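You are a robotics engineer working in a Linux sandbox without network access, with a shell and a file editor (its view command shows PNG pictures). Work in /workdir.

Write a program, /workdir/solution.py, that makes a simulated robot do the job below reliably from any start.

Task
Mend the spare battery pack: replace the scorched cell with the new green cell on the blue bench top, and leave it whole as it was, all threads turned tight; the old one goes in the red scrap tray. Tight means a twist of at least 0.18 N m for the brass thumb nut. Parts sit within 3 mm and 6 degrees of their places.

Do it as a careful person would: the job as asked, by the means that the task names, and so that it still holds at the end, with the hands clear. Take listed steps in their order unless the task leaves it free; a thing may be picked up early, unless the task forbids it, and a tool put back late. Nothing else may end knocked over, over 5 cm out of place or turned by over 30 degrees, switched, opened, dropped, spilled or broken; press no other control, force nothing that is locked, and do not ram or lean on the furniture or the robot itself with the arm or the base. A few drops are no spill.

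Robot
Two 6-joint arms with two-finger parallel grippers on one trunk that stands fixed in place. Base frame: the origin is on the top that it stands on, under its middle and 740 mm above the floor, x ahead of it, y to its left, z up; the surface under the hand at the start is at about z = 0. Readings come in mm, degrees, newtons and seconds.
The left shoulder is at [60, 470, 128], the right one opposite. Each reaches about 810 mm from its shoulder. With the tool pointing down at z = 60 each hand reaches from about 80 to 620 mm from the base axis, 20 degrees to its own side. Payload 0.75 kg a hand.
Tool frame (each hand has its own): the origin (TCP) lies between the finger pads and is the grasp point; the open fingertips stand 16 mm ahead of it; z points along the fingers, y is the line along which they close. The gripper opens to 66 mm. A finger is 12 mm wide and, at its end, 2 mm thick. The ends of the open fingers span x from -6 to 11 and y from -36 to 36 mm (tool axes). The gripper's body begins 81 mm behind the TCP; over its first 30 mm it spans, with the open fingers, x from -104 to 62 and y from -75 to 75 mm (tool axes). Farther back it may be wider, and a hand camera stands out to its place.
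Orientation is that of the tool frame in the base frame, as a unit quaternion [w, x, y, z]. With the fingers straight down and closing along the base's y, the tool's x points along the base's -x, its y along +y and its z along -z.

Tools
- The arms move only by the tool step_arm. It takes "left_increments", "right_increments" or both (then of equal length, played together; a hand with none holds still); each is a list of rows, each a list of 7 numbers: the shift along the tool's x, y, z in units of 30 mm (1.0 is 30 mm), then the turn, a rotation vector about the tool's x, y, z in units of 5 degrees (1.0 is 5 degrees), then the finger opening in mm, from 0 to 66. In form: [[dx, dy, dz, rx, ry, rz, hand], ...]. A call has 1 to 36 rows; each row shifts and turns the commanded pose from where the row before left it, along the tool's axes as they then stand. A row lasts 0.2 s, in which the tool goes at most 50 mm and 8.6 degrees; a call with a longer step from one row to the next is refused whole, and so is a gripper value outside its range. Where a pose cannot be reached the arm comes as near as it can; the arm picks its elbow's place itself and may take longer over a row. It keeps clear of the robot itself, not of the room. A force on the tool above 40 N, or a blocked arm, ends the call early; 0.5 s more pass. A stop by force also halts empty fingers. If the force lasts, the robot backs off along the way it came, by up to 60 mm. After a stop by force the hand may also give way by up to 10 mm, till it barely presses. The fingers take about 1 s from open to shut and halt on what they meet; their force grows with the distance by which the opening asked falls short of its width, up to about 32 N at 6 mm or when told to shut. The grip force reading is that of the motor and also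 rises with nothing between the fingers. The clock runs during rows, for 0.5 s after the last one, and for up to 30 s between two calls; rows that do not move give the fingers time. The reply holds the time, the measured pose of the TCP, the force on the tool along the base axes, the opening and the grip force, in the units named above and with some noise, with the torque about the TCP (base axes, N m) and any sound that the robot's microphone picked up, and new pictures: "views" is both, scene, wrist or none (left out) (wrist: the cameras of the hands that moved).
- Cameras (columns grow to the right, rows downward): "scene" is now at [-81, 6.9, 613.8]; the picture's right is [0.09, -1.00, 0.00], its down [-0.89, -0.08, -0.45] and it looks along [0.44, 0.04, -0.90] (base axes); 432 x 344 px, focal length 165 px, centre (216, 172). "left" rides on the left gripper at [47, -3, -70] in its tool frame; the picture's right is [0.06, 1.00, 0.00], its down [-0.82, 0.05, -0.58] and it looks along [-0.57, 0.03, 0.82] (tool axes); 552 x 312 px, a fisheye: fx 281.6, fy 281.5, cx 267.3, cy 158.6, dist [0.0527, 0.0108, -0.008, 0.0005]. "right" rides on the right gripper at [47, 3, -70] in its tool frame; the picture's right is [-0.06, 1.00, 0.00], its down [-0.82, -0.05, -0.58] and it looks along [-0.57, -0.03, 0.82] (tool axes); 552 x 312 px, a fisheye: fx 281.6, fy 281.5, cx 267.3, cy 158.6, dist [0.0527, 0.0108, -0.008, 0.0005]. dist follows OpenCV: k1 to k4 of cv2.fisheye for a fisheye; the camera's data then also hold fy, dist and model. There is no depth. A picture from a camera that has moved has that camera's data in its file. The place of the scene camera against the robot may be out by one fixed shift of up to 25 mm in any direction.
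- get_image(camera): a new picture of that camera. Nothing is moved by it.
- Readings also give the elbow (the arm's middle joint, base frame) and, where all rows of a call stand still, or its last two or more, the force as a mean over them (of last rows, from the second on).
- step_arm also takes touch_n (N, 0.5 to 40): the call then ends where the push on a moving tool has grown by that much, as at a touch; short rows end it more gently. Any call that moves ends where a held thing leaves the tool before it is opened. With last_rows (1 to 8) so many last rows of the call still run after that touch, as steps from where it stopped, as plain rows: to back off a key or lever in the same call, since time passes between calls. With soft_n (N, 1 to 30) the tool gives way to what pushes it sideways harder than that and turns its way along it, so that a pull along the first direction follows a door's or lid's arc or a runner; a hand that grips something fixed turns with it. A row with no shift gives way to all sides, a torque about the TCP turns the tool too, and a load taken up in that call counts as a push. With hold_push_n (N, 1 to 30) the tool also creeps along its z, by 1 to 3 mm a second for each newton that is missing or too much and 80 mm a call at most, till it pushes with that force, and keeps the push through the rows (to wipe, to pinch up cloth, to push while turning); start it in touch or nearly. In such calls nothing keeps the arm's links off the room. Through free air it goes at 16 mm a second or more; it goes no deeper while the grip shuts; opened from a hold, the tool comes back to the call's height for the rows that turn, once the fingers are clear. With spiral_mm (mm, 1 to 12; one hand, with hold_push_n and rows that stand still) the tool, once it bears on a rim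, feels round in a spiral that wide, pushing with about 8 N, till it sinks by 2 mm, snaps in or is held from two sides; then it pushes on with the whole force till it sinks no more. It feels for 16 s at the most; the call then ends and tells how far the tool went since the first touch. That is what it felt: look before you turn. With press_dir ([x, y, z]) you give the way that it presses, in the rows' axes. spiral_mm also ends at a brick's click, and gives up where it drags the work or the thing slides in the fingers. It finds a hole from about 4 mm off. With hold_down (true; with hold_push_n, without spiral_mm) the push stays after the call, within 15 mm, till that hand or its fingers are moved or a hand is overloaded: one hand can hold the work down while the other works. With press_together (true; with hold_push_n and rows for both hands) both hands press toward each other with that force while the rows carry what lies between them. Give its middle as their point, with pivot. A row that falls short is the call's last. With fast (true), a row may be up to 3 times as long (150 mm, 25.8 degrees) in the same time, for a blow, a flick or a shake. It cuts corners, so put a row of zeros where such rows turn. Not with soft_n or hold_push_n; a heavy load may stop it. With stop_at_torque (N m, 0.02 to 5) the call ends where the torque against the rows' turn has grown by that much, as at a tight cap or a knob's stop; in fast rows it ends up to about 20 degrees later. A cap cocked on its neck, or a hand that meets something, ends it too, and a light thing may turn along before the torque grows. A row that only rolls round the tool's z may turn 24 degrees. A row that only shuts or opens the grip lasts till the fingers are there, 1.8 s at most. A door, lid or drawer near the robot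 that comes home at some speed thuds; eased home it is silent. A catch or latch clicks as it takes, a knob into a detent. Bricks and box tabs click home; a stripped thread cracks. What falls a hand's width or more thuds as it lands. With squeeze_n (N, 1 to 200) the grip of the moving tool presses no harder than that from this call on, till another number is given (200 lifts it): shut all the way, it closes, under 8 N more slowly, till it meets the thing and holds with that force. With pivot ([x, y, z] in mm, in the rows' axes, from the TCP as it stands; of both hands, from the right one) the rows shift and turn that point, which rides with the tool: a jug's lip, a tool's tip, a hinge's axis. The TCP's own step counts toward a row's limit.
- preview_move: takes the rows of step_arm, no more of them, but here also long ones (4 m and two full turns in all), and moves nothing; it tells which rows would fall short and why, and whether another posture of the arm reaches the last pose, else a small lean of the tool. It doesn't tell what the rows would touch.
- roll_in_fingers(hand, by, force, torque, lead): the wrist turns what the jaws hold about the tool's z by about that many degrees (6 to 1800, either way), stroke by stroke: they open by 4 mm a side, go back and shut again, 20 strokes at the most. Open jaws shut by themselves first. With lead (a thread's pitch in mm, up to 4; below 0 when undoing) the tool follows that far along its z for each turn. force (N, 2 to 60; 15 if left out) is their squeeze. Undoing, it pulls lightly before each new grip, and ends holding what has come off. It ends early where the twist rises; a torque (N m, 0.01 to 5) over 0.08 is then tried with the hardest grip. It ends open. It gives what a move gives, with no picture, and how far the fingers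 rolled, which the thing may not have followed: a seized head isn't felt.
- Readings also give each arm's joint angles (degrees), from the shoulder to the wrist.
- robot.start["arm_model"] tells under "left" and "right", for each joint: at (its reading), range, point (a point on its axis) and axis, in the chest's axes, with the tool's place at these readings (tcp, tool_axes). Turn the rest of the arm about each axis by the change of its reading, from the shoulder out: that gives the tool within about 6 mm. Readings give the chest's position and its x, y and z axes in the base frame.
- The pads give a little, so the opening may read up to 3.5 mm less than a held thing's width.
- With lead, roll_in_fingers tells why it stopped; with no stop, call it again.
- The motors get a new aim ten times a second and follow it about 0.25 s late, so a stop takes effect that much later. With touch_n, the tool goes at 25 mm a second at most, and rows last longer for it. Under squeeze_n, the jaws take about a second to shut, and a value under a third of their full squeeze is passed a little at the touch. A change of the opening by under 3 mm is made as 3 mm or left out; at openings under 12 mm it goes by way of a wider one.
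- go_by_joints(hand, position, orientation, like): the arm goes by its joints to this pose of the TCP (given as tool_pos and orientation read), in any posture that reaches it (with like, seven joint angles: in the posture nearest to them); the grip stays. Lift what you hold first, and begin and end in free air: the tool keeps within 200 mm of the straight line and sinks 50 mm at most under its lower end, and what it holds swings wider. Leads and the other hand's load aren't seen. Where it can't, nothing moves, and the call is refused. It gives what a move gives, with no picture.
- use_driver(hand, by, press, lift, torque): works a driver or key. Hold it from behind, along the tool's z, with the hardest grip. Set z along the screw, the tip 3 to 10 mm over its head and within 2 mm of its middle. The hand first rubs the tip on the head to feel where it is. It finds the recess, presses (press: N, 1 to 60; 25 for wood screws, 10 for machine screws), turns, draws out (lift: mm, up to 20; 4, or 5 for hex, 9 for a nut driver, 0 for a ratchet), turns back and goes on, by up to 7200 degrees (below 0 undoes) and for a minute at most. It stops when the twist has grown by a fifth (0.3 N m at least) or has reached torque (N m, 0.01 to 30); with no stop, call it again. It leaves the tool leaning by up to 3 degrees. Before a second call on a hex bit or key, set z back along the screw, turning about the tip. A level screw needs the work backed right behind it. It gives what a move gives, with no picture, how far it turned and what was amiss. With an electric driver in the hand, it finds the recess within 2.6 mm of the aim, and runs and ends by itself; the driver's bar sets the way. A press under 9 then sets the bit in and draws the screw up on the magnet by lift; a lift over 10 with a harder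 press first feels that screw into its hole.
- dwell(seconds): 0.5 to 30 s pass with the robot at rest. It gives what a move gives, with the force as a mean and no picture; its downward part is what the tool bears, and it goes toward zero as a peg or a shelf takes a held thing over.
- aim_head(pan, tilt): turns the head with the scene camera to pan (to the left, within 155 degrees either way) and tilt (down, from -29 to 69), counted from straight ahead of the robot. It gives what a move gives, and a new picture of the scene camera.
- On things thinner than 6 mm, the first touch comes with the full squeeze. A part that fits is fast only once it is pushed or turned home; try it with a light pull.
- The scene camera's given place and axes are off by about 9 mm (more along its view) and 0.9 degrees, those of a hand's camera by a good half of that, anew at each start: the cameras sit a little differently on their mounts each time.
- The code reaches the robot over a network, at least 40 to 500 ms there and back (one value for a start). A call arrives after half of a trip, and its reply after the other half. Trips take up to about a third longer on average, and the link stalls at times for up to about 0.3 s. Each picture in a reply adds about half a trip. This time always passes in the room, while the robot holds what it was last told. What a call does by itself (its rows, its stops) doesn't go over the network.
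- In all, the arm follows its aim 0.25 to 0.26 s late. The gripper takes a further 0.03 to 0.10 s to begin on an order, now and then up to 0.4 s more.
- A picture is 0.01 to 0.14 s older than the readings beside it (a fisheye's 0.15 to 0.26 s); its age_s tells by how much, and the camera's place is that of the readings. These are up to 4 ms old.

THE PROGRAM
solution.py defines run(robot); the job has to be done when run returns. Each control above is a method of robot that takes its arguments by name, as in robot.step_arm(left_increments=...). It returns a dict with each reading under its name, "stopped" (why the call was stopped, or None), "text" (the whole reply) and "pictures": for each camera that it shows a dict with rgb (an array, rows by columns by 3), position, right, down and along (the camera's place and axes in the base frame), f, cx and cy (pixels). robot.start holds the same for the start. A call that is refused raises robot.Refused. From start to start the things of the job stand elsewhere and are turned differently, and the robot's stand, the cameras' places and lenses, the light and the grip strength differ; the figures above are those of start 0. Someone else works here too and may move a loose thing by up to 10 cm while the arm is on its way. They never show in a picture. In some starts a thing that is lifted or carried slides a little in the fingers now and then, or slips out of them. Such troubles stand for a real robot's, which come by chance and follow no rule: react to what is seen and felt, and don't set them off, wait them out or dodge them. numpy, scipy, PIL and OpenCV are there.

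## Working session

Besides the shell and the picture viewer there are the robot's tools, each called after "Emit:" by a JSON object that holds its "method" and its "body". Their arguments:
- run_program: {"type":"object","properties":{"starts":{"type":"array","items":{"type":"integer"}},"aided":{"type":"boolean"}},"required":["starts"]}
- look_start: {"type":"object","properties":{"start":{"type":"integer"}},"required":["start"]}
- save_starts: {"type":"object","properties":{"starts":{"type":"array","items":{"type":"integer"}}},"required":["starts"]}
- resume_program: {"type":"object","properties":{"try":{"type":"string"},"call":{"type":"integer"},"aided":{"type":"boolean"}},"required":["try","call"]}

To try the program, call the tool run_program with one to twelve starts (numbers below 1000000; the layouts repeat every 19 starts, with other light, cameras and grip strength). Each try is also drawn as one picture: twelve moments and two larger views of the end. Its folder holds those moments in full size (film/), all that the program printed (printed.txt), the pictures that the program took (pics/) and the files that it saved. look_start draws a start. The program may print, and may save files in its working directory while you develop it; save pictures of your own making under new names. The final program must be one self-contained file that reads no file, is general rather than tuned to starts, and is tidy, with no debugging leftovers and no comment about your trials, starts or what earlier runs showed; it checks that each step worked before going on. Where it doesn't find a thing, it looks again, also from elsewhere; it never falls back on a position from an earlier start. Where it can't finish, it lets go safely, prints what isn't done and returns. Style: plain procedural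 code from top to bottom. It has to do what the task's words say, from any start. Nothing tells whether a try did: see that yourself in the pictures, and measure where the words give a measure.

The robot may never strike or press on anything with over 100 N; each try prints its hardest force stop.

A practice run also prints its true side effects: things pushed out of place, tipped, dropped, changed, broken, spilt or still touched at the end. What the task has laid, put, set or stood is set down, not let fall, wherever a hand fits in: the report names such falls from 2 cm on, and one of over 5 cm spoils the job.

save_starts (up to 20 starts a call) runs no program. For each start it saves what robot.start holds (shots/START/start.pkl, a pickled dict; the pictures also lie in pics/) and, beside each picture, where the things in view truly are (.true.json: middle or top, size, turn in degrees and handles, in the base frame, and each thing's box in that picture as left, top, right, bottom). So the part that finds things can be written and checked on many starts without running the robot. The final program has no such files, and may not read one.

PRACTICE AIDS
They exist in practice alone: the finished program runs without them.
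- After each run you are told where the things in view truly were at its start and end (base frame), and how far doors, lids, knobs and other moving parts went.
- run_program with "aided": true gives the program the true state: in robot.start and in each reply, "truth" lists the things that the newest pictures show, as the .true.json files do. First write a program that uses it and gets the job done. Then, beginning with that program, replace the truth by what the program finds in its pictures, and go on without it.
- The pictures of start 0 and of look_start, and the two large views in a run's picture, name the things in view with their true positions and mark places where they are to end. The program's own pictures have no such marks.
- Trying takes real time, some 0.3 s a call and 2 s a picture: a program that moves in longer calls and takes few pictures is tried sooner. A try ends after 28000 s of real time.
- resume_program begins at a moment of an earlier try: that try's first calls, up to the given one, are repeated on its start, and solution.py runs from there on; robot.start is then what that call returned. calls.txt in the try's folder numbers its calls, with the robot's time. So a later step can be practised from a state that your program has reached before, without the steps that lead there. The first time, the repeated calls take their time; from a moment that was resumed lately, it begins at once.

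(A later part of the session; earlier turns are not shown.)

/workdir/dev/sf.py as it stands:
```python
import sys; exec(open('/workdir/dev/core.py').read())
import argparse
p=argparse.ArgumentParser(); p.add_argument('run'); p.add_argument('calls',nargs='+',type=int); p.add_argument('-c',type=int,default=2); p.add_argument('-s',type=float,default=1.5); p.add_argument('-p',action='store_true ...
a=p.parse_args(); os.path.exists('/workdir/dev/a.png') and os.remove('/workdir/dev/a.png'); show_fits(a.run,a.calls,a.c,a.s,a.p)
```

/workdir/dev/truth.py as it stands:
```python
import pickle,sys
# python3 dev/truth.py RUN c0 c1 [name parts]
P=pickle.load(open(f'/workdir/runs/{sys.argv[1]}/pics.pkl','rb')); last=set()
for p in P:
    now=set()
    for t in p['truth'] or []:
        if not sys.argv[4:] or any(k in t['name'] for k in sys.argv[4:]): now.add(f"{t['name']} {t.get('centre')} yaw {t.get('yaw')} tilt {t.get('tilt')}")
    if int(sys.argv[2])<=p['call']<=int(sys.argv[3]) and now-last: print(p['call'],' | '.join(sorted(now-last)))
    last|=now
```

Emit:
{"method": "run_program", "body": {"starts": [19,20,23,25,28,31,32,33,34,35,36,37], "aided": true}}

```text
start 19: the program ran to its end; ended at 1333 s after 605 calls; force stops 0; side effects: none; picture: runs/022_start19/film.png
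truly, at the start (base frame, mm): battery pack base middle [175.0, 52.0, 63.0], turned -95.0 degrees; green cell middle [302.0, -79.0, 22.0], turned -90.0 degrees; battery pack hood middle [175.0, 52.0, 65.0], turned -95.0 degrees; brass thumb nut middle [183.0, 144.0, 124.0], turned -95.0 degrees; brass thumb nut middle [166.0, -39.0, 124.0], turned -95.0 degrees; scrap top [340.0, -205.0, 4.0], turned -90.0 degrees; battery leaflet middle [499.0, 217.0, 133.0], turned -82.0 degrees; red scrap tray middle [340.0, -205.0, 16.0], turned -90.0 degrees
truly, at the end (base frame, mm): battery pack base middle [174.0, 52.0, 63.0], turned -95.0 degrees; battery pack hood middle [175.0, 53.0, 65.0], turned -95.0 degrees; brass thumb nut middle [183.0, 144.0, 124.0], turned 170.0 degrees; brass thumb nut middle [166.0, -39.0, 124.0], turned 167.0 degrees; scorched cell middle [341.0, -198.0, 20.0], turned -60.0 degrees; scrap top [342.0, -206.0, 4.0], turned -90.0 degrees; battery leaflet middle [499.0, 217.0, 133.0], turned -82.0 degrees; red scrap tray middle [342.0, -206.0, 16.0], turned -90.0 degrees; safety goggles middle [610.0, -370.0, 37.0], turned -115.0 degrees; bench meter middle [595.0, 600.0, 45.0], turned -85.0 degrees
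truly, parts that move: bench meter range knob turns from 0 (shut) to 180 (open) degrees: 0 at the start, 0 to 0 on the way, 0 at the end
0:0 1:38 2:96 3:158 4:181 5:203 6:227 7:235 8:278 9:333 10:363 11:392 12:433 13:520 The pack is mended.
end call 605 t 1333.1

start 20: the program ran to its end; ended at 1226 s after 627 calls; force stops 0; side effects: none; picture: runs/022_start20/film.png
truly, at the start (base frame, mm): battery pack base middle [254.0, 160.0, 63.0], turned -130.0 degrees; green cell middle [302.0, -79.0, 22.0], turned -90.0 degrees; battery pack hood middle [254.0, 160.0, 65.0], turned -130.0 degrees; brass thumb nut middle [313.0, 231.0, 124.0], turned -130.0 degrees; brass thumb nut middle [195.0, 90.0, 124.0], turned -130.0 degrees; scrap top [340.0, -205.0, 4.0], turned -90.0 degrees; bench meter range knob middle [474.0, 529.0, 50.0], turned to 0.0 degrees (shut 0.0, open 180.0); bench meter middle [595.0, 600.0, 45.0], turned -85.0 degrees; red scrap tray middle [340.0, -205.0, 16.0], turned -90.0 degrees; safety goggles middle [610.0, -370.0, 37.0], turned -115.0 degrees
truly, at the end (base frame, mm): battery pack base middle [253.0, 161.0, 63.0], turned -130.0 degrees; battery pack hood middle [252.0, 160.0, 65.0], turned -131.0 degrees; brass thumb nut middle [313.0, 231.0, 124.0], turned 157.0 degrees; brass thumb nut middle [194.0, 91.0, 124.0], turned 113.0 degrees; scorched cell middle [343.0, -206.0, 20.0], turned -60.0 degrees; scrap top [340.0, -205.0, 4.0], turned -90.0 degrees; bench meter range knob middle [474.0, 529.0, 50.0], turned to 0.0 degrees (shut 0.0, open 180.0); red scrap tray middle [340.0, -205.0, 16.0], turned -90.0 degrees; safety goggles middle [610.0, -370.0, 37.0], turned -115.0 degrees; bench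 meter middle [595.0, 600.0, 45.0], turned -85.0 degrees
truly, parts that move: bench meter range knob turns from 0 (shut) to 180 (open) degrees: 0 at the start, 0 to 0 on the way, 0 at the end
0:0 1:38 2:97 3:156 4:180 5:202 6:226 7:236 8:302 9:363 10:393 11:421 12:455 13:541 The pack is mended.
end call 627 t 1226.1

start 23: the program ran to its end; ended at 541 s after 248 calls; force stops 0; side effects: none; picture: runs/022_start23/film.png
truly, at the start (base frame, mm): battery pack base middle [207.0, 92.0, 63.0], turned -51.0 degrees; green cell middle [252.0, -179.0, 22.0], turned -90.0 degrees; battery pack hood middle [207.0, 92.0, 65.0], turned -51.0 degrees; brass thumb nut middle [149.0, 164.0, 124.0], turned -51.0 degrees; brass thumb nut middle [264.0, 21.0, 124.0], turned -51.0 degrees; scrap top [290.0, -305.0, 4.0], turned -90.0 degrees; bench meter range knob middle [424.0, 429.0, 50.0], turned to 0.0 degrees (shut 0.0, open 180.0); battery leaflet middle [546.0, 68.0, 133.0], turned -85.0 degrees; red scrap tray middle [290.0, -305.0, 16.0], turned -90.0 degrees; bench meter middle [546.0, 500.0, 45.0], turned -85.0 degrees
truly, at the end (base frame, mm): battery pack base middle [207.0, 92.0, 63.0], turned -51.0 degrees; green cell middle [252.0, -179.0, 22.0], turned -90.0 degrees; battery pack hood middle [207.0, 92.0, 65.0], turned -51.0 degrees; brass thumb nut middle [318.0, 309.0, 8.0], turned -28.0 degrees; brass thumb nut middle [264.0, 21.0, 124.0], turned -51.0 degrees; scrap top [290.0, -305.0, 4.0], turned -90.0 degrees; bench meter range knob middle [424.0, 429.0, 50.0], turned to 0.0 degrees (shut 0.0, open 180.0); red scrap tray middle [290.0, -305.0, 16.0], turned -90.0 degrees; safety goggles middle [560.0, -470.0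, 37.0], turned -115.0 degrees; bench meter middle [546.0, 500.0, 45.0], turned -85.0 degrees
truly, parts that move: bench meter range knob turns from 0 (shut) to 180 (open) degrees: 0 at the start, 0 to 0 on the way, 0 at the end
0:0 1:38 Trying again: the nut slipped out of the left hand.
Trying again: the hand does not get round the nut.
Trying again: the hand does not get round the nut.
Stopped: the hand does not get round the nut. Not done: take off a nut, take off a nut, take off the hood, take off the board, take off the spacer, find the scorched cell and the tray, scrap the old cell, fit the new cell, put back the spacer, put back the board, put back the hood, screw on a nut, screw on a nut.
end call 248 t 541.2

start 25: the program ran to its end; ended at 1318 s after 630 calls; force stops 0; side effects: none; picture: runs/022_start25/film.png
truly, at the start (base frame, mm): battery pack base middle [226.0, 257.0, 63.0], turned -112.0 degrees; green cell middle [202.0, -79.0, 22.0], turned -90.0 degrees; battery pack hood middle [226.0, 257.0, 65.0], turned -112.0 degrees; brass thumb nut middle [260.0, 342.0, 124.0], turned -112.0 degrees; brass thumb nut middle [192.0, 171.0, 124.0], turned -112.0 degrees; scrap top [240.0, -205.0, 4.0], turned -90.0 degrees; bench meter range knob middle [374.0, 529.0, 50.0], turned to 0.0 degrees (shut 0.0, open 180.0); safety goggles middle [510.0, -370.0, 37.0], turned -115.0 degrees; battery leaflet middle [454.0, 165.0, 133.0], turned -96.0 degrees; red scrap tray middle [240.0, -205.0, 16.0], turned -90.0 degrees
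truly, at the end (base frame, mm): battery pack base middle [226.0, 257.0, 63.0], turned -112.0 degrees; battery pack hood middle [226.0, 258.0, 65.0], turned -112.0 degrees; brass thumb nut middle [259.0, 343.0, 124.0], turned -103.0 degrees; brass thumb nut middle [192.0, 172.0, 124.0], turned 161.0 degrees; scorched cell middle [245.0, -202.0, 20.0], turned -30.0 degrees; scrap top [237.0, -202.0, 4.0], turned -90.0 degrees; bench meter range knob middle [374.0, 529.0, 50.0], turned to 0.0 degrees (shut 0.0, open 180.0); safety goggles middle [510.0, -370.0, 37.0], turned -115.0 degrees; bench meter middle [495.0, 600.0, 45.0], turned -85.0 degrees; red scrap tray middle [237.0, -202.0, 16.0], turned -90.0 degrees; battery leaflet middle [454.0, 165.0, 133.0], turned -96.0 degrees
truly, parts that move: bench meter range knob turns from 0 (shut) to 180 (open) degrees: 0 at the start, 0 to 0 on the way, 0 at the end
0:0 1:38 2:99 3:159 4:182 5:205 6:229 7:237 Trying again: the right hand does not get hold of the old cell.
Trying again: the old cell slipped out of the left hand.
8:335 9:386 10:417 11:447 12:480 13:553 The pack is mended.
end call 630 t 1318.4

start 28: the program ran to its end; ended at 1325 s after 683 calls; force stops 3, the hardest at 67 N; side effects: bp hood is still touched; bp nut1 is still touched; picture: runs/022_start28/film.png
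truly, at the start (base frame, mm): battery pack base middle [111.0, 149.0, 63.0], turned -84.0 degrees; green cell middle [102.0, -79.0, 22.0], turned -90.0 degrees; battery pack hood middle [111.0, 149.0, 65.0], turned -84.0 degrees; brass thumb nut middle [102.0, 241.0, 124.0], turned -84.0 degrees; brass thumb nut middle [121.0, 58.0, 124.0], turned -84.0 degrees; scrap top [140.0, -205.0, 4.0], turned -90.0 degrees; safety goggles middle [410.0, -370.0, 37.0], turned -115.0 degrees; bench meter range knob middle [274.0, 529.0, 50.0], turned to 0.0 degrees (shut 0.0, open 180.0); battery leaflet middle [402.0, 197.0, 133.0], turned -87.0 degrees; bench meter middle [395.0, 600.0, 45.0], turned -85.0 degrees; red scrap tray middle [140.0, -205.0, 16.0], turned -90.0 degrees
truly, at the end (base frame, mm): battery pack base middle [-82.0, 198.0, 63.0], turned -77.0 degrees; battery pack hood middle [-80.0, 197.0, 65.0], turned -77.0 degrees; brass thumb nut middle [-103.0, 288.0, 124.0], turned -24.0 degrees; brass thumb nut middle [-116.0, 346.0, 8.0], turned -63.0 degrees; scorched cell middle [133.0, -196.0, 20.0], turned -30.0 degrees; scrap top [137.0, -202.0, 4.0], turned -90.0 degrees; safety goggles middle [410.0, -370.0, 37.0], turned -115.0 degrees; red scrap tray middle [137.0, -202.0, 16.0], turned -90.0 degrees
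truly, parts that move: bench meter range knob turns from 0 (shut) to 180 (open) degrees: 0 at the start, 0 to 0 on the way, 0 at the end
0:0 1:40 2:100 3:181 4:204 5:227 6:252 7:260 8:302 9:388 10:423 11:451 Trying again: the pack does not show beside the hood.
12:557 Trying again: a nut does not show on its stud.
Trying again: the pack does not show beside the nut.
Trying again: the left arm is held up on its way.
Stopped: the left arm is held up on its way. Not done: screw on a nut, screw on a nut.
The left hand is not clear: the left arm is held up on its way.
end call 683 t 1324.8

start 31: the program ran to its end; ended at 1072 s after 554 calls; force stops 3, the hardest at 40 N; side effects: none; picture: runs/022_start31/film.png
truly, at the start (base frame, mm): battery pack base middle [48.0, 194.0, 63.0], turned -112.0 degrees; green cell middle [102.0, -79.0, 22.0], turned -90.0 degrees; battery pack hood middle [48.0, 194.0, 65.0], turned -112.0 degrees; brass thumb nut middle [82.0, 280.0, 124.0], turned -112.0 degrees; brass thumb nut middle [14.0, 109.0, 124.0], turned -112.0 degrees; scrap top [140.0, -205.0, 4.0], turned -90.0 degrees; bench meter range knob middle [274.0, 529.0, 50.0], turned to 0.0 degrees (shut 0.0, open 180.0); safety goggles middle [410.0, -370.0, 37.0], turned -115.0 degrees; bench meter middle [395.0, 600.0, 45.0], turned -85.0 degrees; battery leaflet middle [390.0, 28.0, 133.0], turned -96.0 degrees; red scrap tray middle [140.0, -205.0, 16.0], turned -90.0 degrees
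truly, at the end (base frame, mm): battery pack base middle [48.0, 195.0, 63.0], turned -112.0 degrees; green cell middle [70.0, 250.0, 49.0], turned -112.0 degrees; green cell middle [55.0, 213.0, 49.0], turned -112.0 degrees; green cell middle [102.0, -79.0, 22.0], turned -90.0 degrees; green cell middle [26.0, 139.0, 49.0], turned -112.0 degrees; yellow cell spacer middle [-113.0, 204.0, 7.0], turned -121.0 degrees; contact board middle [209.0, 177.0, 11.0], turned -91.0 degrees; battery pack hood middle [376.0, 390.0, 51.0], turned -16.0 degrees; brass thumb nut middle [-125.0, 334.0, 8.0], turned 177.0 degrees; brass thumb nut middle [-174.0, 283.0, 8.0], turned -98.0 degrees; scorched cell middle [142.0, -203.0, 20.0], turned -29.0 degrees; scrap top [142.0, -205.0, 4.0], turned -90.0 degrees; bench meter range knob middle [274.0, 529.0, 50.0], turned to 0.0 degrees (shut 0.0, open 180.0); safety goggles middle [410.0, -370.0, 37.0], turned -115.0 degrees; bench meter middle [395.0, 600.0, 45.0], turned -85.0 degrees; red scrap tray middle [142.0, -205.0, 16.0], turned -90.0 degrees
truly, parts that move: bench meter range knob turns from 0 (shut) to 180 (open) degrees: 0 at the start, 0 to 0 on the way, 0 at the end
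0:0 1:38 2:188 3:247 4:270 5:292 6:316 7:326 8:369 Trying again: the hand does not get round the new cell.
Trying again: the hand does not get round the new cell.
Trying again: the hand does not get round the new cell.
Stopped: the hand does not get round the new cell. Not done: fit the new cell, put back the spacer, put back the board, put back the hood, screw on a nut, screw on a nut.
end call 554 t 1072.2

start 32: the program ran to its end; ended at 1657 s after 678 calls; force stops 0; side effects: none; picture: runs/022_start32/film.png
truly, at the start (base frame, mm): battery pack base middle [267.0, 160.0, 63.0], turned -64.0 degrees; green cell middle [252.0, -79.0, 22.0], turned -90.0 degrees; battery pack hood middle [267.0, 160.0, 65.0], turned -64.0 degrees; brass thumb nut middle [226.0, 242.0, 124.0], turned -64.0 degrees; brass thumb nut middle [308.0, 77.0, 124.0], turned -64.0 degrees; scrap top [290.0, -205.0, 4.0], turned -90.0 degrees; bench meter range knob middle [424.0, 529.0, 50.0], turned to 0.0 degrees (shut 0.0, open 180.0); battery leaflet middle [526.0, 123.0, 133.0], turned -85.0 degrees; bench meter middle [545.0, 600.0, 45.0], turned -85.0 degrees; safety goggles middle [560.0, -370.0, 37.0], turned -115.0 degrees; red scrap tray middle [290.0, -205.0, 16.0], turned -90.0 degrees
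truly, at the end (base frame, mm): battery pack base middle [267.0, 160.0, 63.0], turned -64.0 degrees; battery pack hood middle [267.0, 161.0, 65.0], turned -64.0 degrees; brass thumb nut middle [226.0, 243.0, 124.0], turned -141.0 degrees; brass thumb nut middle [307.0, 78.0, 124.0], turned -138.0 degrees; scorched cell middle [294.0, -203.0, 20.0], turned -30.0 degrees; scrap top [290.0, -205.0, 4.0], turned -90.0 degrees; bench meter range knob middle [424.0, 529.0, 50.0], turned to 0.0 degrees (shut 0.0, open 180.0); safety goggles middle [560.0, -370.0, 37.0], turned -115.0 degrees; red scrap tray middle [290.0, -205.0, 16.0], turned -90.0 degrees; bench meter middle [545.0, 600.0, 45.0], turned -85.0 degrees; battery leaflet middle [526.0, 123.0, 133.0], turned -85.0 degrees
truly, parts that move: bench meter range knob turns from 0 (shut) to 180 (open) degrees: 0 at the start, 0 to 0 on the way, 0 at the end
0:0 1:38 2:98 3:158 4:181 5:203 6:227 7:235 8:277 9:330 10:359 11:388 12:429 13:509 The pack is mended.
end call 678 t 1657.0

start 33: the program ran to its end; ended at 2250 s after 234 calls; force stops 0; side effects: none; picture: runs/022_start33/film.png
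truly, at the start (base frame, mm): battery pack base middle [269.0, 181.0, 63.0], turned -25.0 degrees; green cell middle [302.0, -79.0, 22.0], turned -90.0 degrees; battery pack hood middle [269.0, 181.0, 65.0], turned -25.0 degrees; brass thumb nut middle [185.0, 220.0, 124.0], turned -25.0 degrees; brass thumb nut middle [352.0, 143.0, 124.0], turned -25.0 degrees; scrap top [340.0, -205.0, 4.0], turned -90.0 degrees; bench meter range knob middle [474.0, 529.0, 50.0], turned to 0.0 degrees (shut 0.0, open 180.0); red scrap tray middle [340.0, -205.0, 16.0], turned -90.0 degrees; safety goggles middle [610.0, -370.0, 37.0], turned -115.0 degrees; battery leaflet middle [592.0, 74.0, 133.0], turned -81.0 degrees
truly, at the end (base frame, mm): battery pack base middle [269.0, 181.0, 63.0], turned -25.0 degrees; green cell middle [302.0, -79.0, 22.0], turned -90.0 degrees; battery pack hood middle [269.0, 181.0, 65.0], turned -25.0 degrees; brass thumb nut middle [185.0, 220.0, 124.0], turned -25.0 degrees; brass thumb nut middle [352.0, 143.0, 124.0], turned -25.0 degrees; scrap top [340.0, -205.0, 4.0], turned -90.0 degrees; bench meter range knob middle [474.0, 529.0, 50.0], turned to 0.0 degrees (shut 0.0, open 180.0); red scrap tray middle [340.0, -205.0, 16.0], turned -90.0 degrees; safety goggles middle [610.0, -370.0, 37.0], turned -115.0 degrees; bench meter middle [595.0, 600.0, 45.0], turned -85.0 degrees
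truly, parts that move: bench meter range knob turns from 0 (shut) to 180 (open) degrees: 0 at the start, 0 to 0 on the way, 0 at the end
0:0 Trying again: the pack cannot be found.
Trying again: the pack cannot be found.
Trying again: the pack cannot be found.
Stopped: the pack cannot be found. Not done: look round, take off a nut, take off a nut, take off the hood, take off the board, take off the spacer, find the scorched cell and the tray, scrap the old cell, fit the new cell, put back the spacer, put back the board, put back the hood, screw on a nut, screw on a nut.
end call 234 t 2250.4

start 34: the program ran to its end; ended at 706 s after 290 calls; force stops 0; side effects: none; picture: runs/022_start34/film.png
truly, at the start (base frame, mm): battery pack base middle [163.0, 1.0, 63.0], turned -96.0 degrees; green cell middle [302.0, -179.0, 22.0], turned -90.0 degrees; battery pack hood middle [163.0, 1.0, 65.0], turned -96.0 degrees; brass thumb nut middle [173.0, 93.0, 124.0], turned -96.0 degrees; brass thumb nut middle [154.0, -90.0, 124.0], turned -96.0 degrees; scrap top [323.0, -84.0, 4.0], turned -91.0 degrees; red scrap tray middle [323.0, -84.0, 16.0], turned -91.0 degrees; battery leaflet middle [543.0, -86.0, 133.0], turned -88.0 degrees; bench meter range knob middle [474.0, 429.0, 50.0], turned to 0.0 degrees (shut 0.0, open 180.0)
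truly, at the end (base frame, mm): battery pack base middle [163.0, 2.0, 63.0], turned -96.0 degrees; green cell middle [302.0, -179.0, 22.0], turned -90.0 degrees; battery pack hood middle [163.0, 2.0, 65.0], turned -96.0 degrees; brass thumb nut middle [291.0, 519.0, 8.0], turned -61.0 degrees; brass thumb nut middle [350.0, -350.0, 8.0], turned 162.0 degrees; scrap top [323.0, -84.0, 4.0], turned -91.0 degrees; bench meter range knob middle [474.0, 429.0, 50.0], turned to 0.0 degrees (shut 0.0, open 180.0); safety goggles middle [610.0, -470.0, 37.0], turned -115.0 degrees; bench meter middle [596.0, 500.0, 45.0], turned -85.0 degrees
truly, parts that move: bench meter range knob turns from 0 (shut) to 180 (open) degrees: 0 at the start, 0 to 0 on the way, 0 at the end
0:0 1:38 2:97 Trying again: the nut slipped out of the left hand.
Trying again: the hand does not get round the nut.
Trying again: the hand does not get round the nut.
Stopped: the hand does not get round the nut. Not done: take off a nut, take off the hood, take off the board, take off the spacer, find the scorched cell and the tray, scrap the old cell, fit the new cell, put back the spacer, put back the board, put back the hood, screw on a nut, screw on a nut.
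end call 290 t 705.8

start 35: the program ran to its end; ended at 1915 s after 845 calls; force stops 0; side effects: none; picture: runs/022_start35/film.png
truly, at the start (base frame, mm): battery pack base middle [202.0, 102.0, 63.0], turned -80.0 degrees; green cell middle [152.0, -129.0, 22.0], turned -90.0 degrees; battery pack hood middle [202.0, 102.0, 65.0], turned -80.0 degrees; brass thumb nut middle [185.0, 193.0, 124.0], turned -80.0 degrees; brass thumb nut middle [219.0, 12.0, 124.0], turned -80.0 degrees; scrap top [190.0, -255.0, 4.0], turned -90.0 degrees; battery leaflet middle [411.0, 108.0, 133.0], turned -86.0 degrees; bench meter range knob middle [324.0, 479.0, 50.0], turned to 0.0 degrees (shut 0.0, open 180.0); safety goggles middle [460.0, -420.0, 37.0], turned -115.0 degrees; bench meter middle [445.0, 550.0, 45.0], turned -85.0 degrees; red scrap tray middle [190.0, -255.0, 16.0], turned -90.0 degrees
truly, at the end (base frame, mm): battery pack base middle [201.0, 103.0, 63.0], turned -79.0 degrees; battery pack hood middle [201.0, 102.0, 65.0], turned -79.0 degrees; brass thumb nut middle [184.0, 193.0, 124.0], turned -154.0 degrees; brass thumb nut middle [218.0, 13.0, 124.0], turned -137.0 degrees; scorched cell middle [192.0, -251.0, 20.0], turned -31.0 degrees; scrap top [190.0, -255.0, 4.0], turned -90.0 degrees; bench meter range knob middle [324.0, 479.0, 50.0], turned to 0.0 degrees (shut 0.0, open 180.0); safety goggles middle [460.0, -420.0, 37.0], turned -115.0 degrees; bench meter middle [445.0, 550.0, 45.0], turned -85.0 degrees; red scrap tray middle [190.0, -255.0, 16.0], turned -90.0 degrees; battery leaflet middle [411.0, 108.0, 133.0], turned -86.0 degrees
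truly, parts that move: bench meter range knob turns from 0 (shut) to 180 (open) degrees: 0 at the start, 0 to 0 on the way, 0 at the end
0:0 1:38 2:101 3:160 4:184 5:206 6:230 7:238 8:303 9:357 10:384 11:411 12:447 13:552 Trying again: the left arm is held up on its way.
Trying again: the hand does not get round the nut.
Trying again: the hand does not get round the nut.
Stopped: the hand does not get round the nut. Not done: screw on a nut.
end call 819 t 1914.5

start 36: the program ran to its end; ended at 1254 s after 638 calls; force stops 0; side effects: none; picture: runs/022_start36/film.png
truly, at the start (base frame, mm): battery pack base middle [182.0, -8.0, 63.0], turned -88.0 degrees; green cell middle [152.0, -179.0, 22.0], turned -90.0 degrees; battery pack hood middle [182.0, -8.0, 65.0], turned -88.0 degrees; brass thumb nut middle [178.0, 84.0, 124.0], turned -88.0 degrees; brass thumb nut middle [185.0, -100.0, 124.0], turned -88.0 degrees; scrap top [190.0, -305.0, 4.0], turned -90.0 degrees; battery leaflet middle [406.0, 85.0, 133.0], turned -95.0 degrees; red scrap tray middle [190.0, -305.0, 16.0], turned -90.0 degrees; safety goggles middle [460.0, -470.0, 37.0], turned -115.0 degrees; bench meter range knob middle [324.0, 429.0, 50.0], turned to 0.0 degrees (shut 0.0, open 180.0)
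truly, at the end (base frame, mm): battery pack base middle [182.0, -8.0, 63.0], turned -88.0 degrees; battery pack hood middle [181.0, -8.0, 65.0], turned -88.0 degrees; brass thumb nut middle [178.0, 84.0, 124.0], turned -168.0 degrees; brass thumb nut middle [185.0, -100.0, 124.0], turned -165.0 degrees; scorched cell middle [196.0, -303.0, 20.0], turned -29.0 degrees; scrap top [193.0, -306.0, 4.0], turned -90.0 degrees; bench meter range knob middle [324.0, 429.0, 50.0], turned to 0.0 degrees (shut 0.0, open 180.0); safety goggles middle [460.0, -470.0, 37.0], turned -115.0 degrees; bench meter middle [446.0, 500.0, 45.0], turned -85.0 degrees; red scrap tray middle [193.0, -306.0, 16.0], turned -90.0 degrees; battery leaflet middle [406.0, 85.0, 133.0], turned -95.0 degrees
truly, parts that move: bench meter range knob turns from 0 (shut) to 180 (open) degrees: 0 at the start, 0 to 0 on the way, 0 at the end
0:0 1:38 2:99 3:160 4:183 5:205 6:229 7:237 8:285 9:340 10:369 11:398 12:439 13:554 The pack is mended.
end call 638 t 1253.6

start 37: the program ran to its end; ended at 1704 s after 763 calls; force stops 0; side effects: none; picture: runs/022_start37/film.png
truly, at the start (base frame, mm): battery pack base middle [160.0, 133.0, 63.0], turned -120.0 degrees; green cell middle [252.0, -129.0, 22.0], turned -90.0 degrees; battery pack hood middle [160.0, 133.0, 65.0], turned -120.0 degrees; brass thumb nut middle [206.0, 213.0, 124.0], turned -120.0 degrees; brass thumb nut middle [113.0, 54.0, 124.0], turned -120.0 degrees; scrap top [290.0, -255.0, 4.0], turned -90.0 degrees; bench meter range knob middle [424.0, 479.0, 50.0], turned to 0.0 degrees (shut 0.0, open 180.0); safety goggles middle [560.0, -420.0, 37.0], turned -115.0 degrees; red scrap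 tray middle [290.0, -255.0, 16.0], turned -90.0 degrees; bench meter middle [545.0, 550.0, 45.0], turned -85.0 degrees; battery leaflet middle [544.0, 65.0, 133.0], turned -83.0 degrees
truly, at the end (base frame, mm): battery pack base middle [157.0, 135.0, 63.0], turned -120.0 degrees; battery pack hood middle [157.0, 134.0, 65.0], turned -120.0 degrees; brass thumb nut middle [203.0, 215.0, 124.0], turned -108.0 degrees; brass thumb nut middle [111.0, 55.0, 124.0], turned -141.0 degrees; scorched cell middle [292.0, -252.0, 20.0], turned -59.0 degrees; scrap top [290.0, -255.0, 4.0], turned -90.0 degrees; bench meter range knob middle [424.0, 479.0, 50.0], turned to 0.0 degrees (shut 0.0, open 180.0); red scrap tray middle [290.0, -255.0, 16.0], turned -90.0 degrees; safety goggles middle [560.0, -420.0, 37.0], turned -115.0 degrees; bench meter middle [545.0, 550.0, 45.0], turned -85.0 degrees
truly, parts that move: bench meter range knob turns from 0 (shut) to 180 (open) degrees: 0 at the start, 0 to 0 on the way, 0 at the end
0:0 1:38 2:116 Trying again: the nut slipped out of the left hand.
3:212 4:235 5:260 6:284 7:292 8:336 9:390 10:417 11:444 12:482 13:579 Trying again: a nut does not show on its stud.
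Trying again: the hand does not get round the nut.
Trying again: the hand does not get round the nut.
Stopped: the hand does not get round the nut. Not done: screw on a nut.
end call 763 t 1704.1
```

```bash
cd /workdir && python3 dev/an.py 022 23 34 w=170 | cut -c1-190 | head -90
```

```text
----- 23
1  [90] STOP left stopped in row 6 (left hand): the held thing left the tool; the commanded pose is now the measured one [0.4, -0.4, 2.0]
1  [90] ! AGAIN the nut slipped out of the left hand
1  [102] l NO nut 0.46/1.00/12 0.48/1.00/14 0.00/0.79/0
1  [110] l NO nut 0.34/1.00/7 0.34/1.00/7 0.00/1.00/0
1  [118] l NO nut 0.34/1.00/7 0.35/1.00/7 0.15/1.00/0
1  [126] l NO nut 0.42/1.00/11 0.33/1.00/7 0.13/0.80/0
1  [134] l NO nut 0.42/0.99/11 0.32/1.00/6 0.00/0.95/0
1  [142] l NO nut 0.42/0.99/12 0.29/1.00/5 0.16/1.00/0
1  [147] ! AGAIN the hand does not get round the nut
1  [150] l NO nut 0.42/0.98/11 0.28/1.00/4 0.10/1.00/0
1  [158] l NO nut 0.42/1.00/11 0.20/1.00/2 0.00/0.99/0
1  [166] l NO nut 0.39/0.99/10 0.27/1.00/5 0.13/0.69/0
1  [174] l NO nut 0.40/1.00/11 0.31/1.00/6 0.12/1.00/0
1  [182] l NO nut 0.41/1.00/11 0.27/1.00/4 0.27/0.04/4
1  [190] l NO nut 0.40/0.99/10 0.23/1.00/3 0.29/0.02/5
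1  [195] ! AGAIN the hand does not get round the nut
1  [198] l NO nut 0.44/1.00/13 0.26/1.00/4 0.11/1.00/0
1  [206] l NO nut 0.39/0.97/10 0.28/1.00/4 0.00/1.00/0
1  [214] l NO nut 0.39/1.00/9 0.39/1.00/9 0.13/0.97/0
1  [222] l NO nut 0.42/0.99/11 0.28/1.00/4 0.00/1.00/0
1  [230] l NO nut 0.42/0.99/11 0.43/1.00/12 0.34/0.01/7
1  [238] l NO nut 0.45/0.99/13 0.40/1.00/10 0.00/1.00/0
1  [243] STOPPED the hand does not get round the nut Traceback (most recent call last):
1  File "solution.py", line 1680, in run
1  File "solution.py", line 1653, in persist
1  File "solution.py", line 1613, in take_off_nut
1  File "solution.py", line 1139, in pick
1  File "solution.py", line 1096, in approach
----- 34
0  [7] l NO pack
2  [150] STOP left stopped in row 6 (left hand): the held thing left the tool; the commanded pose is now the measured one [0.2, -0.4, 1.6]
2  [150] ! AGAIN the nut slipped out of the left hand
2  [161] l NO nut 0.52/1.00/16 0.51/1.00/16 0.00/1.00/0
2  [168] l NO nut 0.38/1.00/8 0.37/1.00/9 0.00/1.00/0
2  [175] l NO nut 0.33/1.00/6 0.32/1.00/6 0.00/0.97/0
2  [182] l NO nut 0.31/1.00/5 0.30/1.00/5 0.00/1.00/0
2  [189] l NO nut 0.29/1.00/5 0.26/0.43/4 0.00/1.00/0
2  [196] l NO nut 0.32/1.00/6 0.32/1.00/6 0.00/1.00/0
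2  [200] ! AGAIN the hand does not get round the nut
2  [203] l NO nut 0.32/1.00/6 0.27/0.43/4 0.00/1.00/0
2  [210] l NO nut 0.32/1.00/6 0.29/0.41/5 0.00/1.00/0
2  [217] l NO nut 0.31/1.00/6 0.28/0.50/5 0.00/1.00/0
2  [224] l NO nut 0.30/1.00/5 0.34/0.40/7 0.00/1.00/0
2  [231] l NO nut 0.32/1.00/6 0.29/0.45/5 0.00/1.00/0
2  [238] l NO nut 0.34/1.00/7 0.25/0.42/4 0.00/1.00/0
2  [242] ! AGAIN the hand does not get round the nut
2  [245] l NO nut 0.30/1.00/5 0.27/0.43/4 0.00/1.00/0
2  [252] l NO nut 0.32/1.00/6 0.30/0.40/5 0.00/1.00/0
2  [259] l NO nut 0.32/1.00/6 0.29/0.42/5 0.00/0.95/0
2  [266] l NO nut 0.32/1.00/6 0.26/0.41/4 0.00/1.00/0
2  [273] l NO nut 0.31/1.00/6 0.31/0.44/6 0.00/1.00/0
2  [280] l NO nut 0.33/1.00/7 0.27/0.77/4 0.00/1.00/0
2  [284] STOPPED the hand does not get round the nut Traceback (most recent call last):
2  File "solution.py", line 1680, in run
2  File "solution.py", line 1653, in persist
2  File "solution.py", line 1613, in take_off_nut
2  File "solution.py", line 1139, in pick
2  File "solution.py", line 1096, in approach
```

```bash
cd /workdir && sed -n '/\[8[0-9]\]/,/\[111\]/p' runs/022_start23/log.txt | cut -c1-260 | head -60; python3 dev/truth.py 022_start23 80 120 nut; python3 dev/sf.py 022_start23 92 94 96 98 100 102 -c 2 -s 1.4; for s in 19 20 23 25 28 31 32 33 34 35 36 37; do grep '^==' runs/022_start$s/log.txt | tail -1; done
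```

```text
  [80] l settle 0 [-0.49  0.21 -0.45 -0.06 -0.05 -0.05] F [0.9, -0.4, 2.2]
  [81] l pack [209.4  92.1  -0.1] -50.5 d [-0.04  0.03  0.01 -0.   -0.   -0.02] 0.92/0.77/325t 0.93/0.77/327 0.93/0.77/325 e [-1.28 -0.06  0.01  1.69  0.69 -1.35]
  [83] l settle glide [ 0.04 -0.27  0.35 -0.   -0.03  0.02] F [-1.0, -0.8, 2.0]
  [83] l settle 0 [ 0.04 -0.27  0.35 -0.   -0.03  0.02] F [-1.0, -0.8, 2.0]
  [85] l hold nut w 24.5 [ 0.13  0.05  0.54 -0.03 -0.18  0.  ] 0.88/1.00/51
  [87] l hold nut w 24.5 [ 0.04 -0.08 -0.1  -0.02 -0.24 -0.  ] 0.81/1.00/43
  [87] spot nut [320. 310.] 14.999999999999998 62.712485514606584 0
  [90] STOP left stopped in row 6 (left hand): the held thing left the tool; the commanded pose is now the measured one [0.4, -0.4, 2.0]
  [90] ! AGAIN the nut slipped out of the left hand
  [98] below [(297, array([320., 308., -15.]), np.float64(0.99)), (229, array([319., 310.,  -6.]), np.float64(1.0)), (125, array([318., 312.,   7.]), np.float64(1.0)), (285, array([322., 309., -12.]), np.float64(0.99)), (235, array([321., 310.,  -6.]), np.floa
  [102] l NO nut 0.46/1.00/12 0.48/1.00/14 0.00/0.79/0
  [105] l nut [322.2 308.1 -14.9] 15.1 d [ 1.66  0.33 -0.34 -0.    0.   -0.03] 0.99/1.00/66 0.99/1.00/66 0.00/0.99/0
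  [107] l nut [321.8 306.3 -15.7] 14.3 d [-0.29 -2.05 -0.63 -0.16  0.03 -0.83] 0.96/1.00/62 0.96/1.00/62
  [110] l NO nut 0.34/1.00/7 0.34/1.00/7 0.00/1.00/0
  [113] l nut [322.2 307.8 -16.5] 14.1 d [ 0.85  1.74 -0.36  0.    0.04 -0.15] 0.98/1.00/65 0.98/1.00/65 0.00/0.99/0
  [115] l nut [321.4 306.1 -17.1] 13.9 d [-0.66 -2.08 -0.29 -0.1  -0.07 -0.19] 0.96/1.00/62 0.96/1.00/62
  [118] l NO nut 0.34/1.00/7 0.35/1.00/7 0.15/1.00/0
  [121] l nut [322.7 307.5 -17.3] 13.6 d [ 1.46  1.73 -0.11 -0.01  0.06 -0.26] 0.98/1.00/65 0.98/1.00/65 0.00/0.99/0
  [123] l nut [321.5 306.2 -17.7] 13.4 d [-1.21 -1.6  -0.23 -0.09 -0.04 -0.28] 0.96/1.00/62 0.96/1.00/62
  [126] l NO nut 0.42/1.00/11 0.33/1.00/7 0.13/0.80/0
  [129] l nut [322.6 308.1 -17.9] 13.3 d [ 1.26  2.07 -0.13 -0.    0.   -0.02] 0.96/1.00/62 0.96/1.00/62 0.00/0.83/0
  [131] l nut [321.5 305.9 -18.3] 12.7 d [-1.16 -2.48 -0.36 -0.15  0.01 -0.69] 0.98/1.00/65 0.98/1.00/65
  [134] l NO nut 0.42/0.99/11 0.32/1.00/6 0.00/0.95/0
  [137] l nut [322.5 307.7 -18.6] 12.5 d [ 1.37  2.11 -0.07  0.03  0.06 -0.11] 0.97/1.00/64 0.97/1.00/64 0.22/-0.07/0
  [139] l nut [321.9 305.8 -18.8] 12.4 d [-0.68 -2.3  -0.13 -0.07 -0.03 -0.17] 0.97/1.00/63 0.97/1.00/63
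  [142] l NO nut 0.42/0.99/12 0.29/1.00/5 0.16/1.00/0
  [145] l nut [322.7 308.  -18.6] 11.8 d [ 0.95  2.61  0.32 -0.03  0.1  -0.55] 0.98/1.00/65 0.98/1.00/65 0.00/1.00/0
  [147] l nut [321.6 306.  -18.6] 11.3 d [-1.24 -2.25 -0.22 -0.11  0.01 -0.52] 0.98/1.00/65 0.98/1.00/65
  [147] ! AGAIN the hand does not get round the nut
  [150] l NO nut 0.42/0.98/11 0.28/1.00/4 0.10/1.00/0
  [153] l nut [322.6 307.5 -18.8] 11.4 d [ 1.25  1.86 -0.08  0.05  0.02  0.1 ] 0.96/1.00/63 0.96/1.00/63 0.15/-0.15/0
  [155] l nut [321.5 306.1 -19.1] 11.3 d [-1.13 -1.83 -0.25 -0.09 -0.06 -0.11] 0.98/1.00/65 0.98/1.00/65
  [158] l NO nut 0.42/1.00/11 0.20/1.00/2 0.00/0.99/0
  [161] l nut [322.7 307.9 -19.1] 10.8 d [ 1.4   2.11  0.1  -0.02  0.09 -0.46] 0.96/1.00/63 0.96/1.00/63 0.14/0.13/0
  [163] l nut [321.5 306.  -19.2] 10.4 d [-1.29 -2.17 -0.09 -0.11  0.   -0.45] 0.98/1.00/65 0.98/1.00/65
  [166] l NO nut 0.39/0.99/10 0.27/1.00/5 0.13/0.69/0
  [169] l nut [322.2 307.7 -19.2] 10.2 d [ 0.91  2.05 -0.    0.01  0.04 -0.13] 0.98/1.00/65 0.98/1.00/65 0.15/0.86/0
  [171] l nut [321.6 305.9 -19.4] 10.0 d [-0.73 -2.1  -0.1  -0.1  -0.02 -0.3 ] 0.97/1.00/64 0.98/1.00/64
  [174] l NO nut 0.40/1.00/11 0.31/1.00/6 0.12/1.00/0
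  [177] l nut [322.7 307.6 -19.3] 9.8 d [ 1.26  2.11  0.07  0.04  0.07 -0.17] 0.99/1.00/66 0.99/1.00/66 0.15/1.00/0
  [179] l nut [321.4 305.7 -19.4] 9.8 d [-1.35 -2.26 -0.1  -0.06 -0.04 -0.05] 0.98/1.00/65 0.98/1.00/65
  [182] l NO nut 0.41/1.00/11 0.27/1.00/4 0.27/0.04/4
  [185] l nut [322.4 307.6 -19.6] 9.7 d [ 1.1   2.23 -0.21  0.01  0.01  0.03] 0.99/1.00/65 0.99/1.00/66 0.18/0.62/0
  [187] l nut [321.3 305.9 -19.7] 9.8 d [-1.11 -2.11  0.07 -0.07 -0.05 -0.04] 0.98/1.00/65 0.98/1.00/65
  [190] l NO nut 0.40/0.99/10 0.23/1.00/3 0.29/0.02/5
  [193] l nut [322.6 307.5 -19.6] 9.6 d [ 1.36  1.9   0.05  0.02  0.04 -0.1 ] 0.98/1.00/65 0.98/1.00/65 0.16/0.30/0
  [195] l nut [321.5 305.7 -19.5] 9.4 d [-1.27 -2.02  0.09 -0.07 -0.01 -0.22] 0.95/1.00/62 0.95/1.00/62
  [195] ! AGAIN the hand does not get round the nut
  [198] l NO nut 0.44/1.00/13 0.26/1.00/4 0.11/1.00/0
  [201] l nut [322.  307.5 -19.1] 9.0 d [ 0.65  2.18  0.32  0.01  0.08 -0.35] 0.96/1.00/63 0.96/1.00/63 0.14/-0.20/0
  [203] l nut [321.5 305.7 -19. ] 8.8 d [-0.71 -2.01 -0.11 -0.08 -0.01 -0.26] 0.97/1.00/63 0.97/1.00/63
  [206] l NO nut 0.39/0.97/10 0.28/1.00/4 0.00/1.00/0
  [209] l nut [322.3 307.4 -19. ] 8.7 d [ 0.99  2.    0.02  0.03  0.04 -0.06] 0.98/1.00/65 0.98/1.00/65 0.00/1.00/0
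  [211] l nut [321.3 305.7 -19.2] 8.6 d [-1.15 -2.08 -0.11 -0.11 -0.04 -0.21] 0.98/1.00/65 0.98/1.00/65
  [214] l NO nut 0.39/1.00/9 0.39/1.00/9 0.13/0.97/0
  [217] l nut [322.1 307.7 -19. ] 8.0 d [ 1.04  2.46  0.13 -0.05  0.06 -0.47] 0.98/1.00/65 0.98/1.00/65 0.00/0.99/0
  [219] l nut [321.3 305.3 -19. ] 8.0 d [-0.99 -2.65 -0.05 -0.06 -0.03 -0.09] 0.98/1.00/65 0.98/1.00/65
  [222] l NO nut 0.42/0.99/11 0.28/1.00/4 0.00/1.00/0
  [225] l nut [322.1 307.  -19. ] 8.2 d [ 0.93  2.04  0.04  0.06 -0.    0.23] 0.97/1.00/64 0.98/1.00/64 0.00/1.00/0
  [227] l nut [321.4 305.8 -19. ] 8.4 d [-0.89 -1.54 -0.05 -0.05 -0.07  0.15] 0.98/1.00/65 0.98/1.00/65
85 brass thumb nut [149.0, 164.0, 130.0] yaw -102.0 tilt 0
87 brass thumb nut [149.0, 165.0, 156.0] yaw -102.0 tilt 0
94 brass thumb nut [318.0, 309.0, 8.0] yaw -28.0 tilt 0
== 13 screw on a nut call 520 t 1136.9 cpu 184
== 13 screw on a nut call 541 t 1046.8 cpu 195
== 1 take off a nut call 38 t 109.5 cpu 34
== 13 screw on a nut call 553 t 1151.5 cpu 216
== 12 screw on a nut call 557 t 1065.1 cpu 214
== 8 fit the new cell call 369 t 766.7 cpu 169
== 13 screw on a nut call 509 t 1257.6 cpu 179
== 0 look round call 0 t 0.0 cpu 1
== 2 take off a nut call 97 t 290.5 cpu 98
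== 13 screw on a nut call 552 t 1254.9 cpu 192
== 13 screw on a nut call 554 t 1067.9 cpu 188
== 13 screw on a nut call 579 t 1302.7 cpu 197
```

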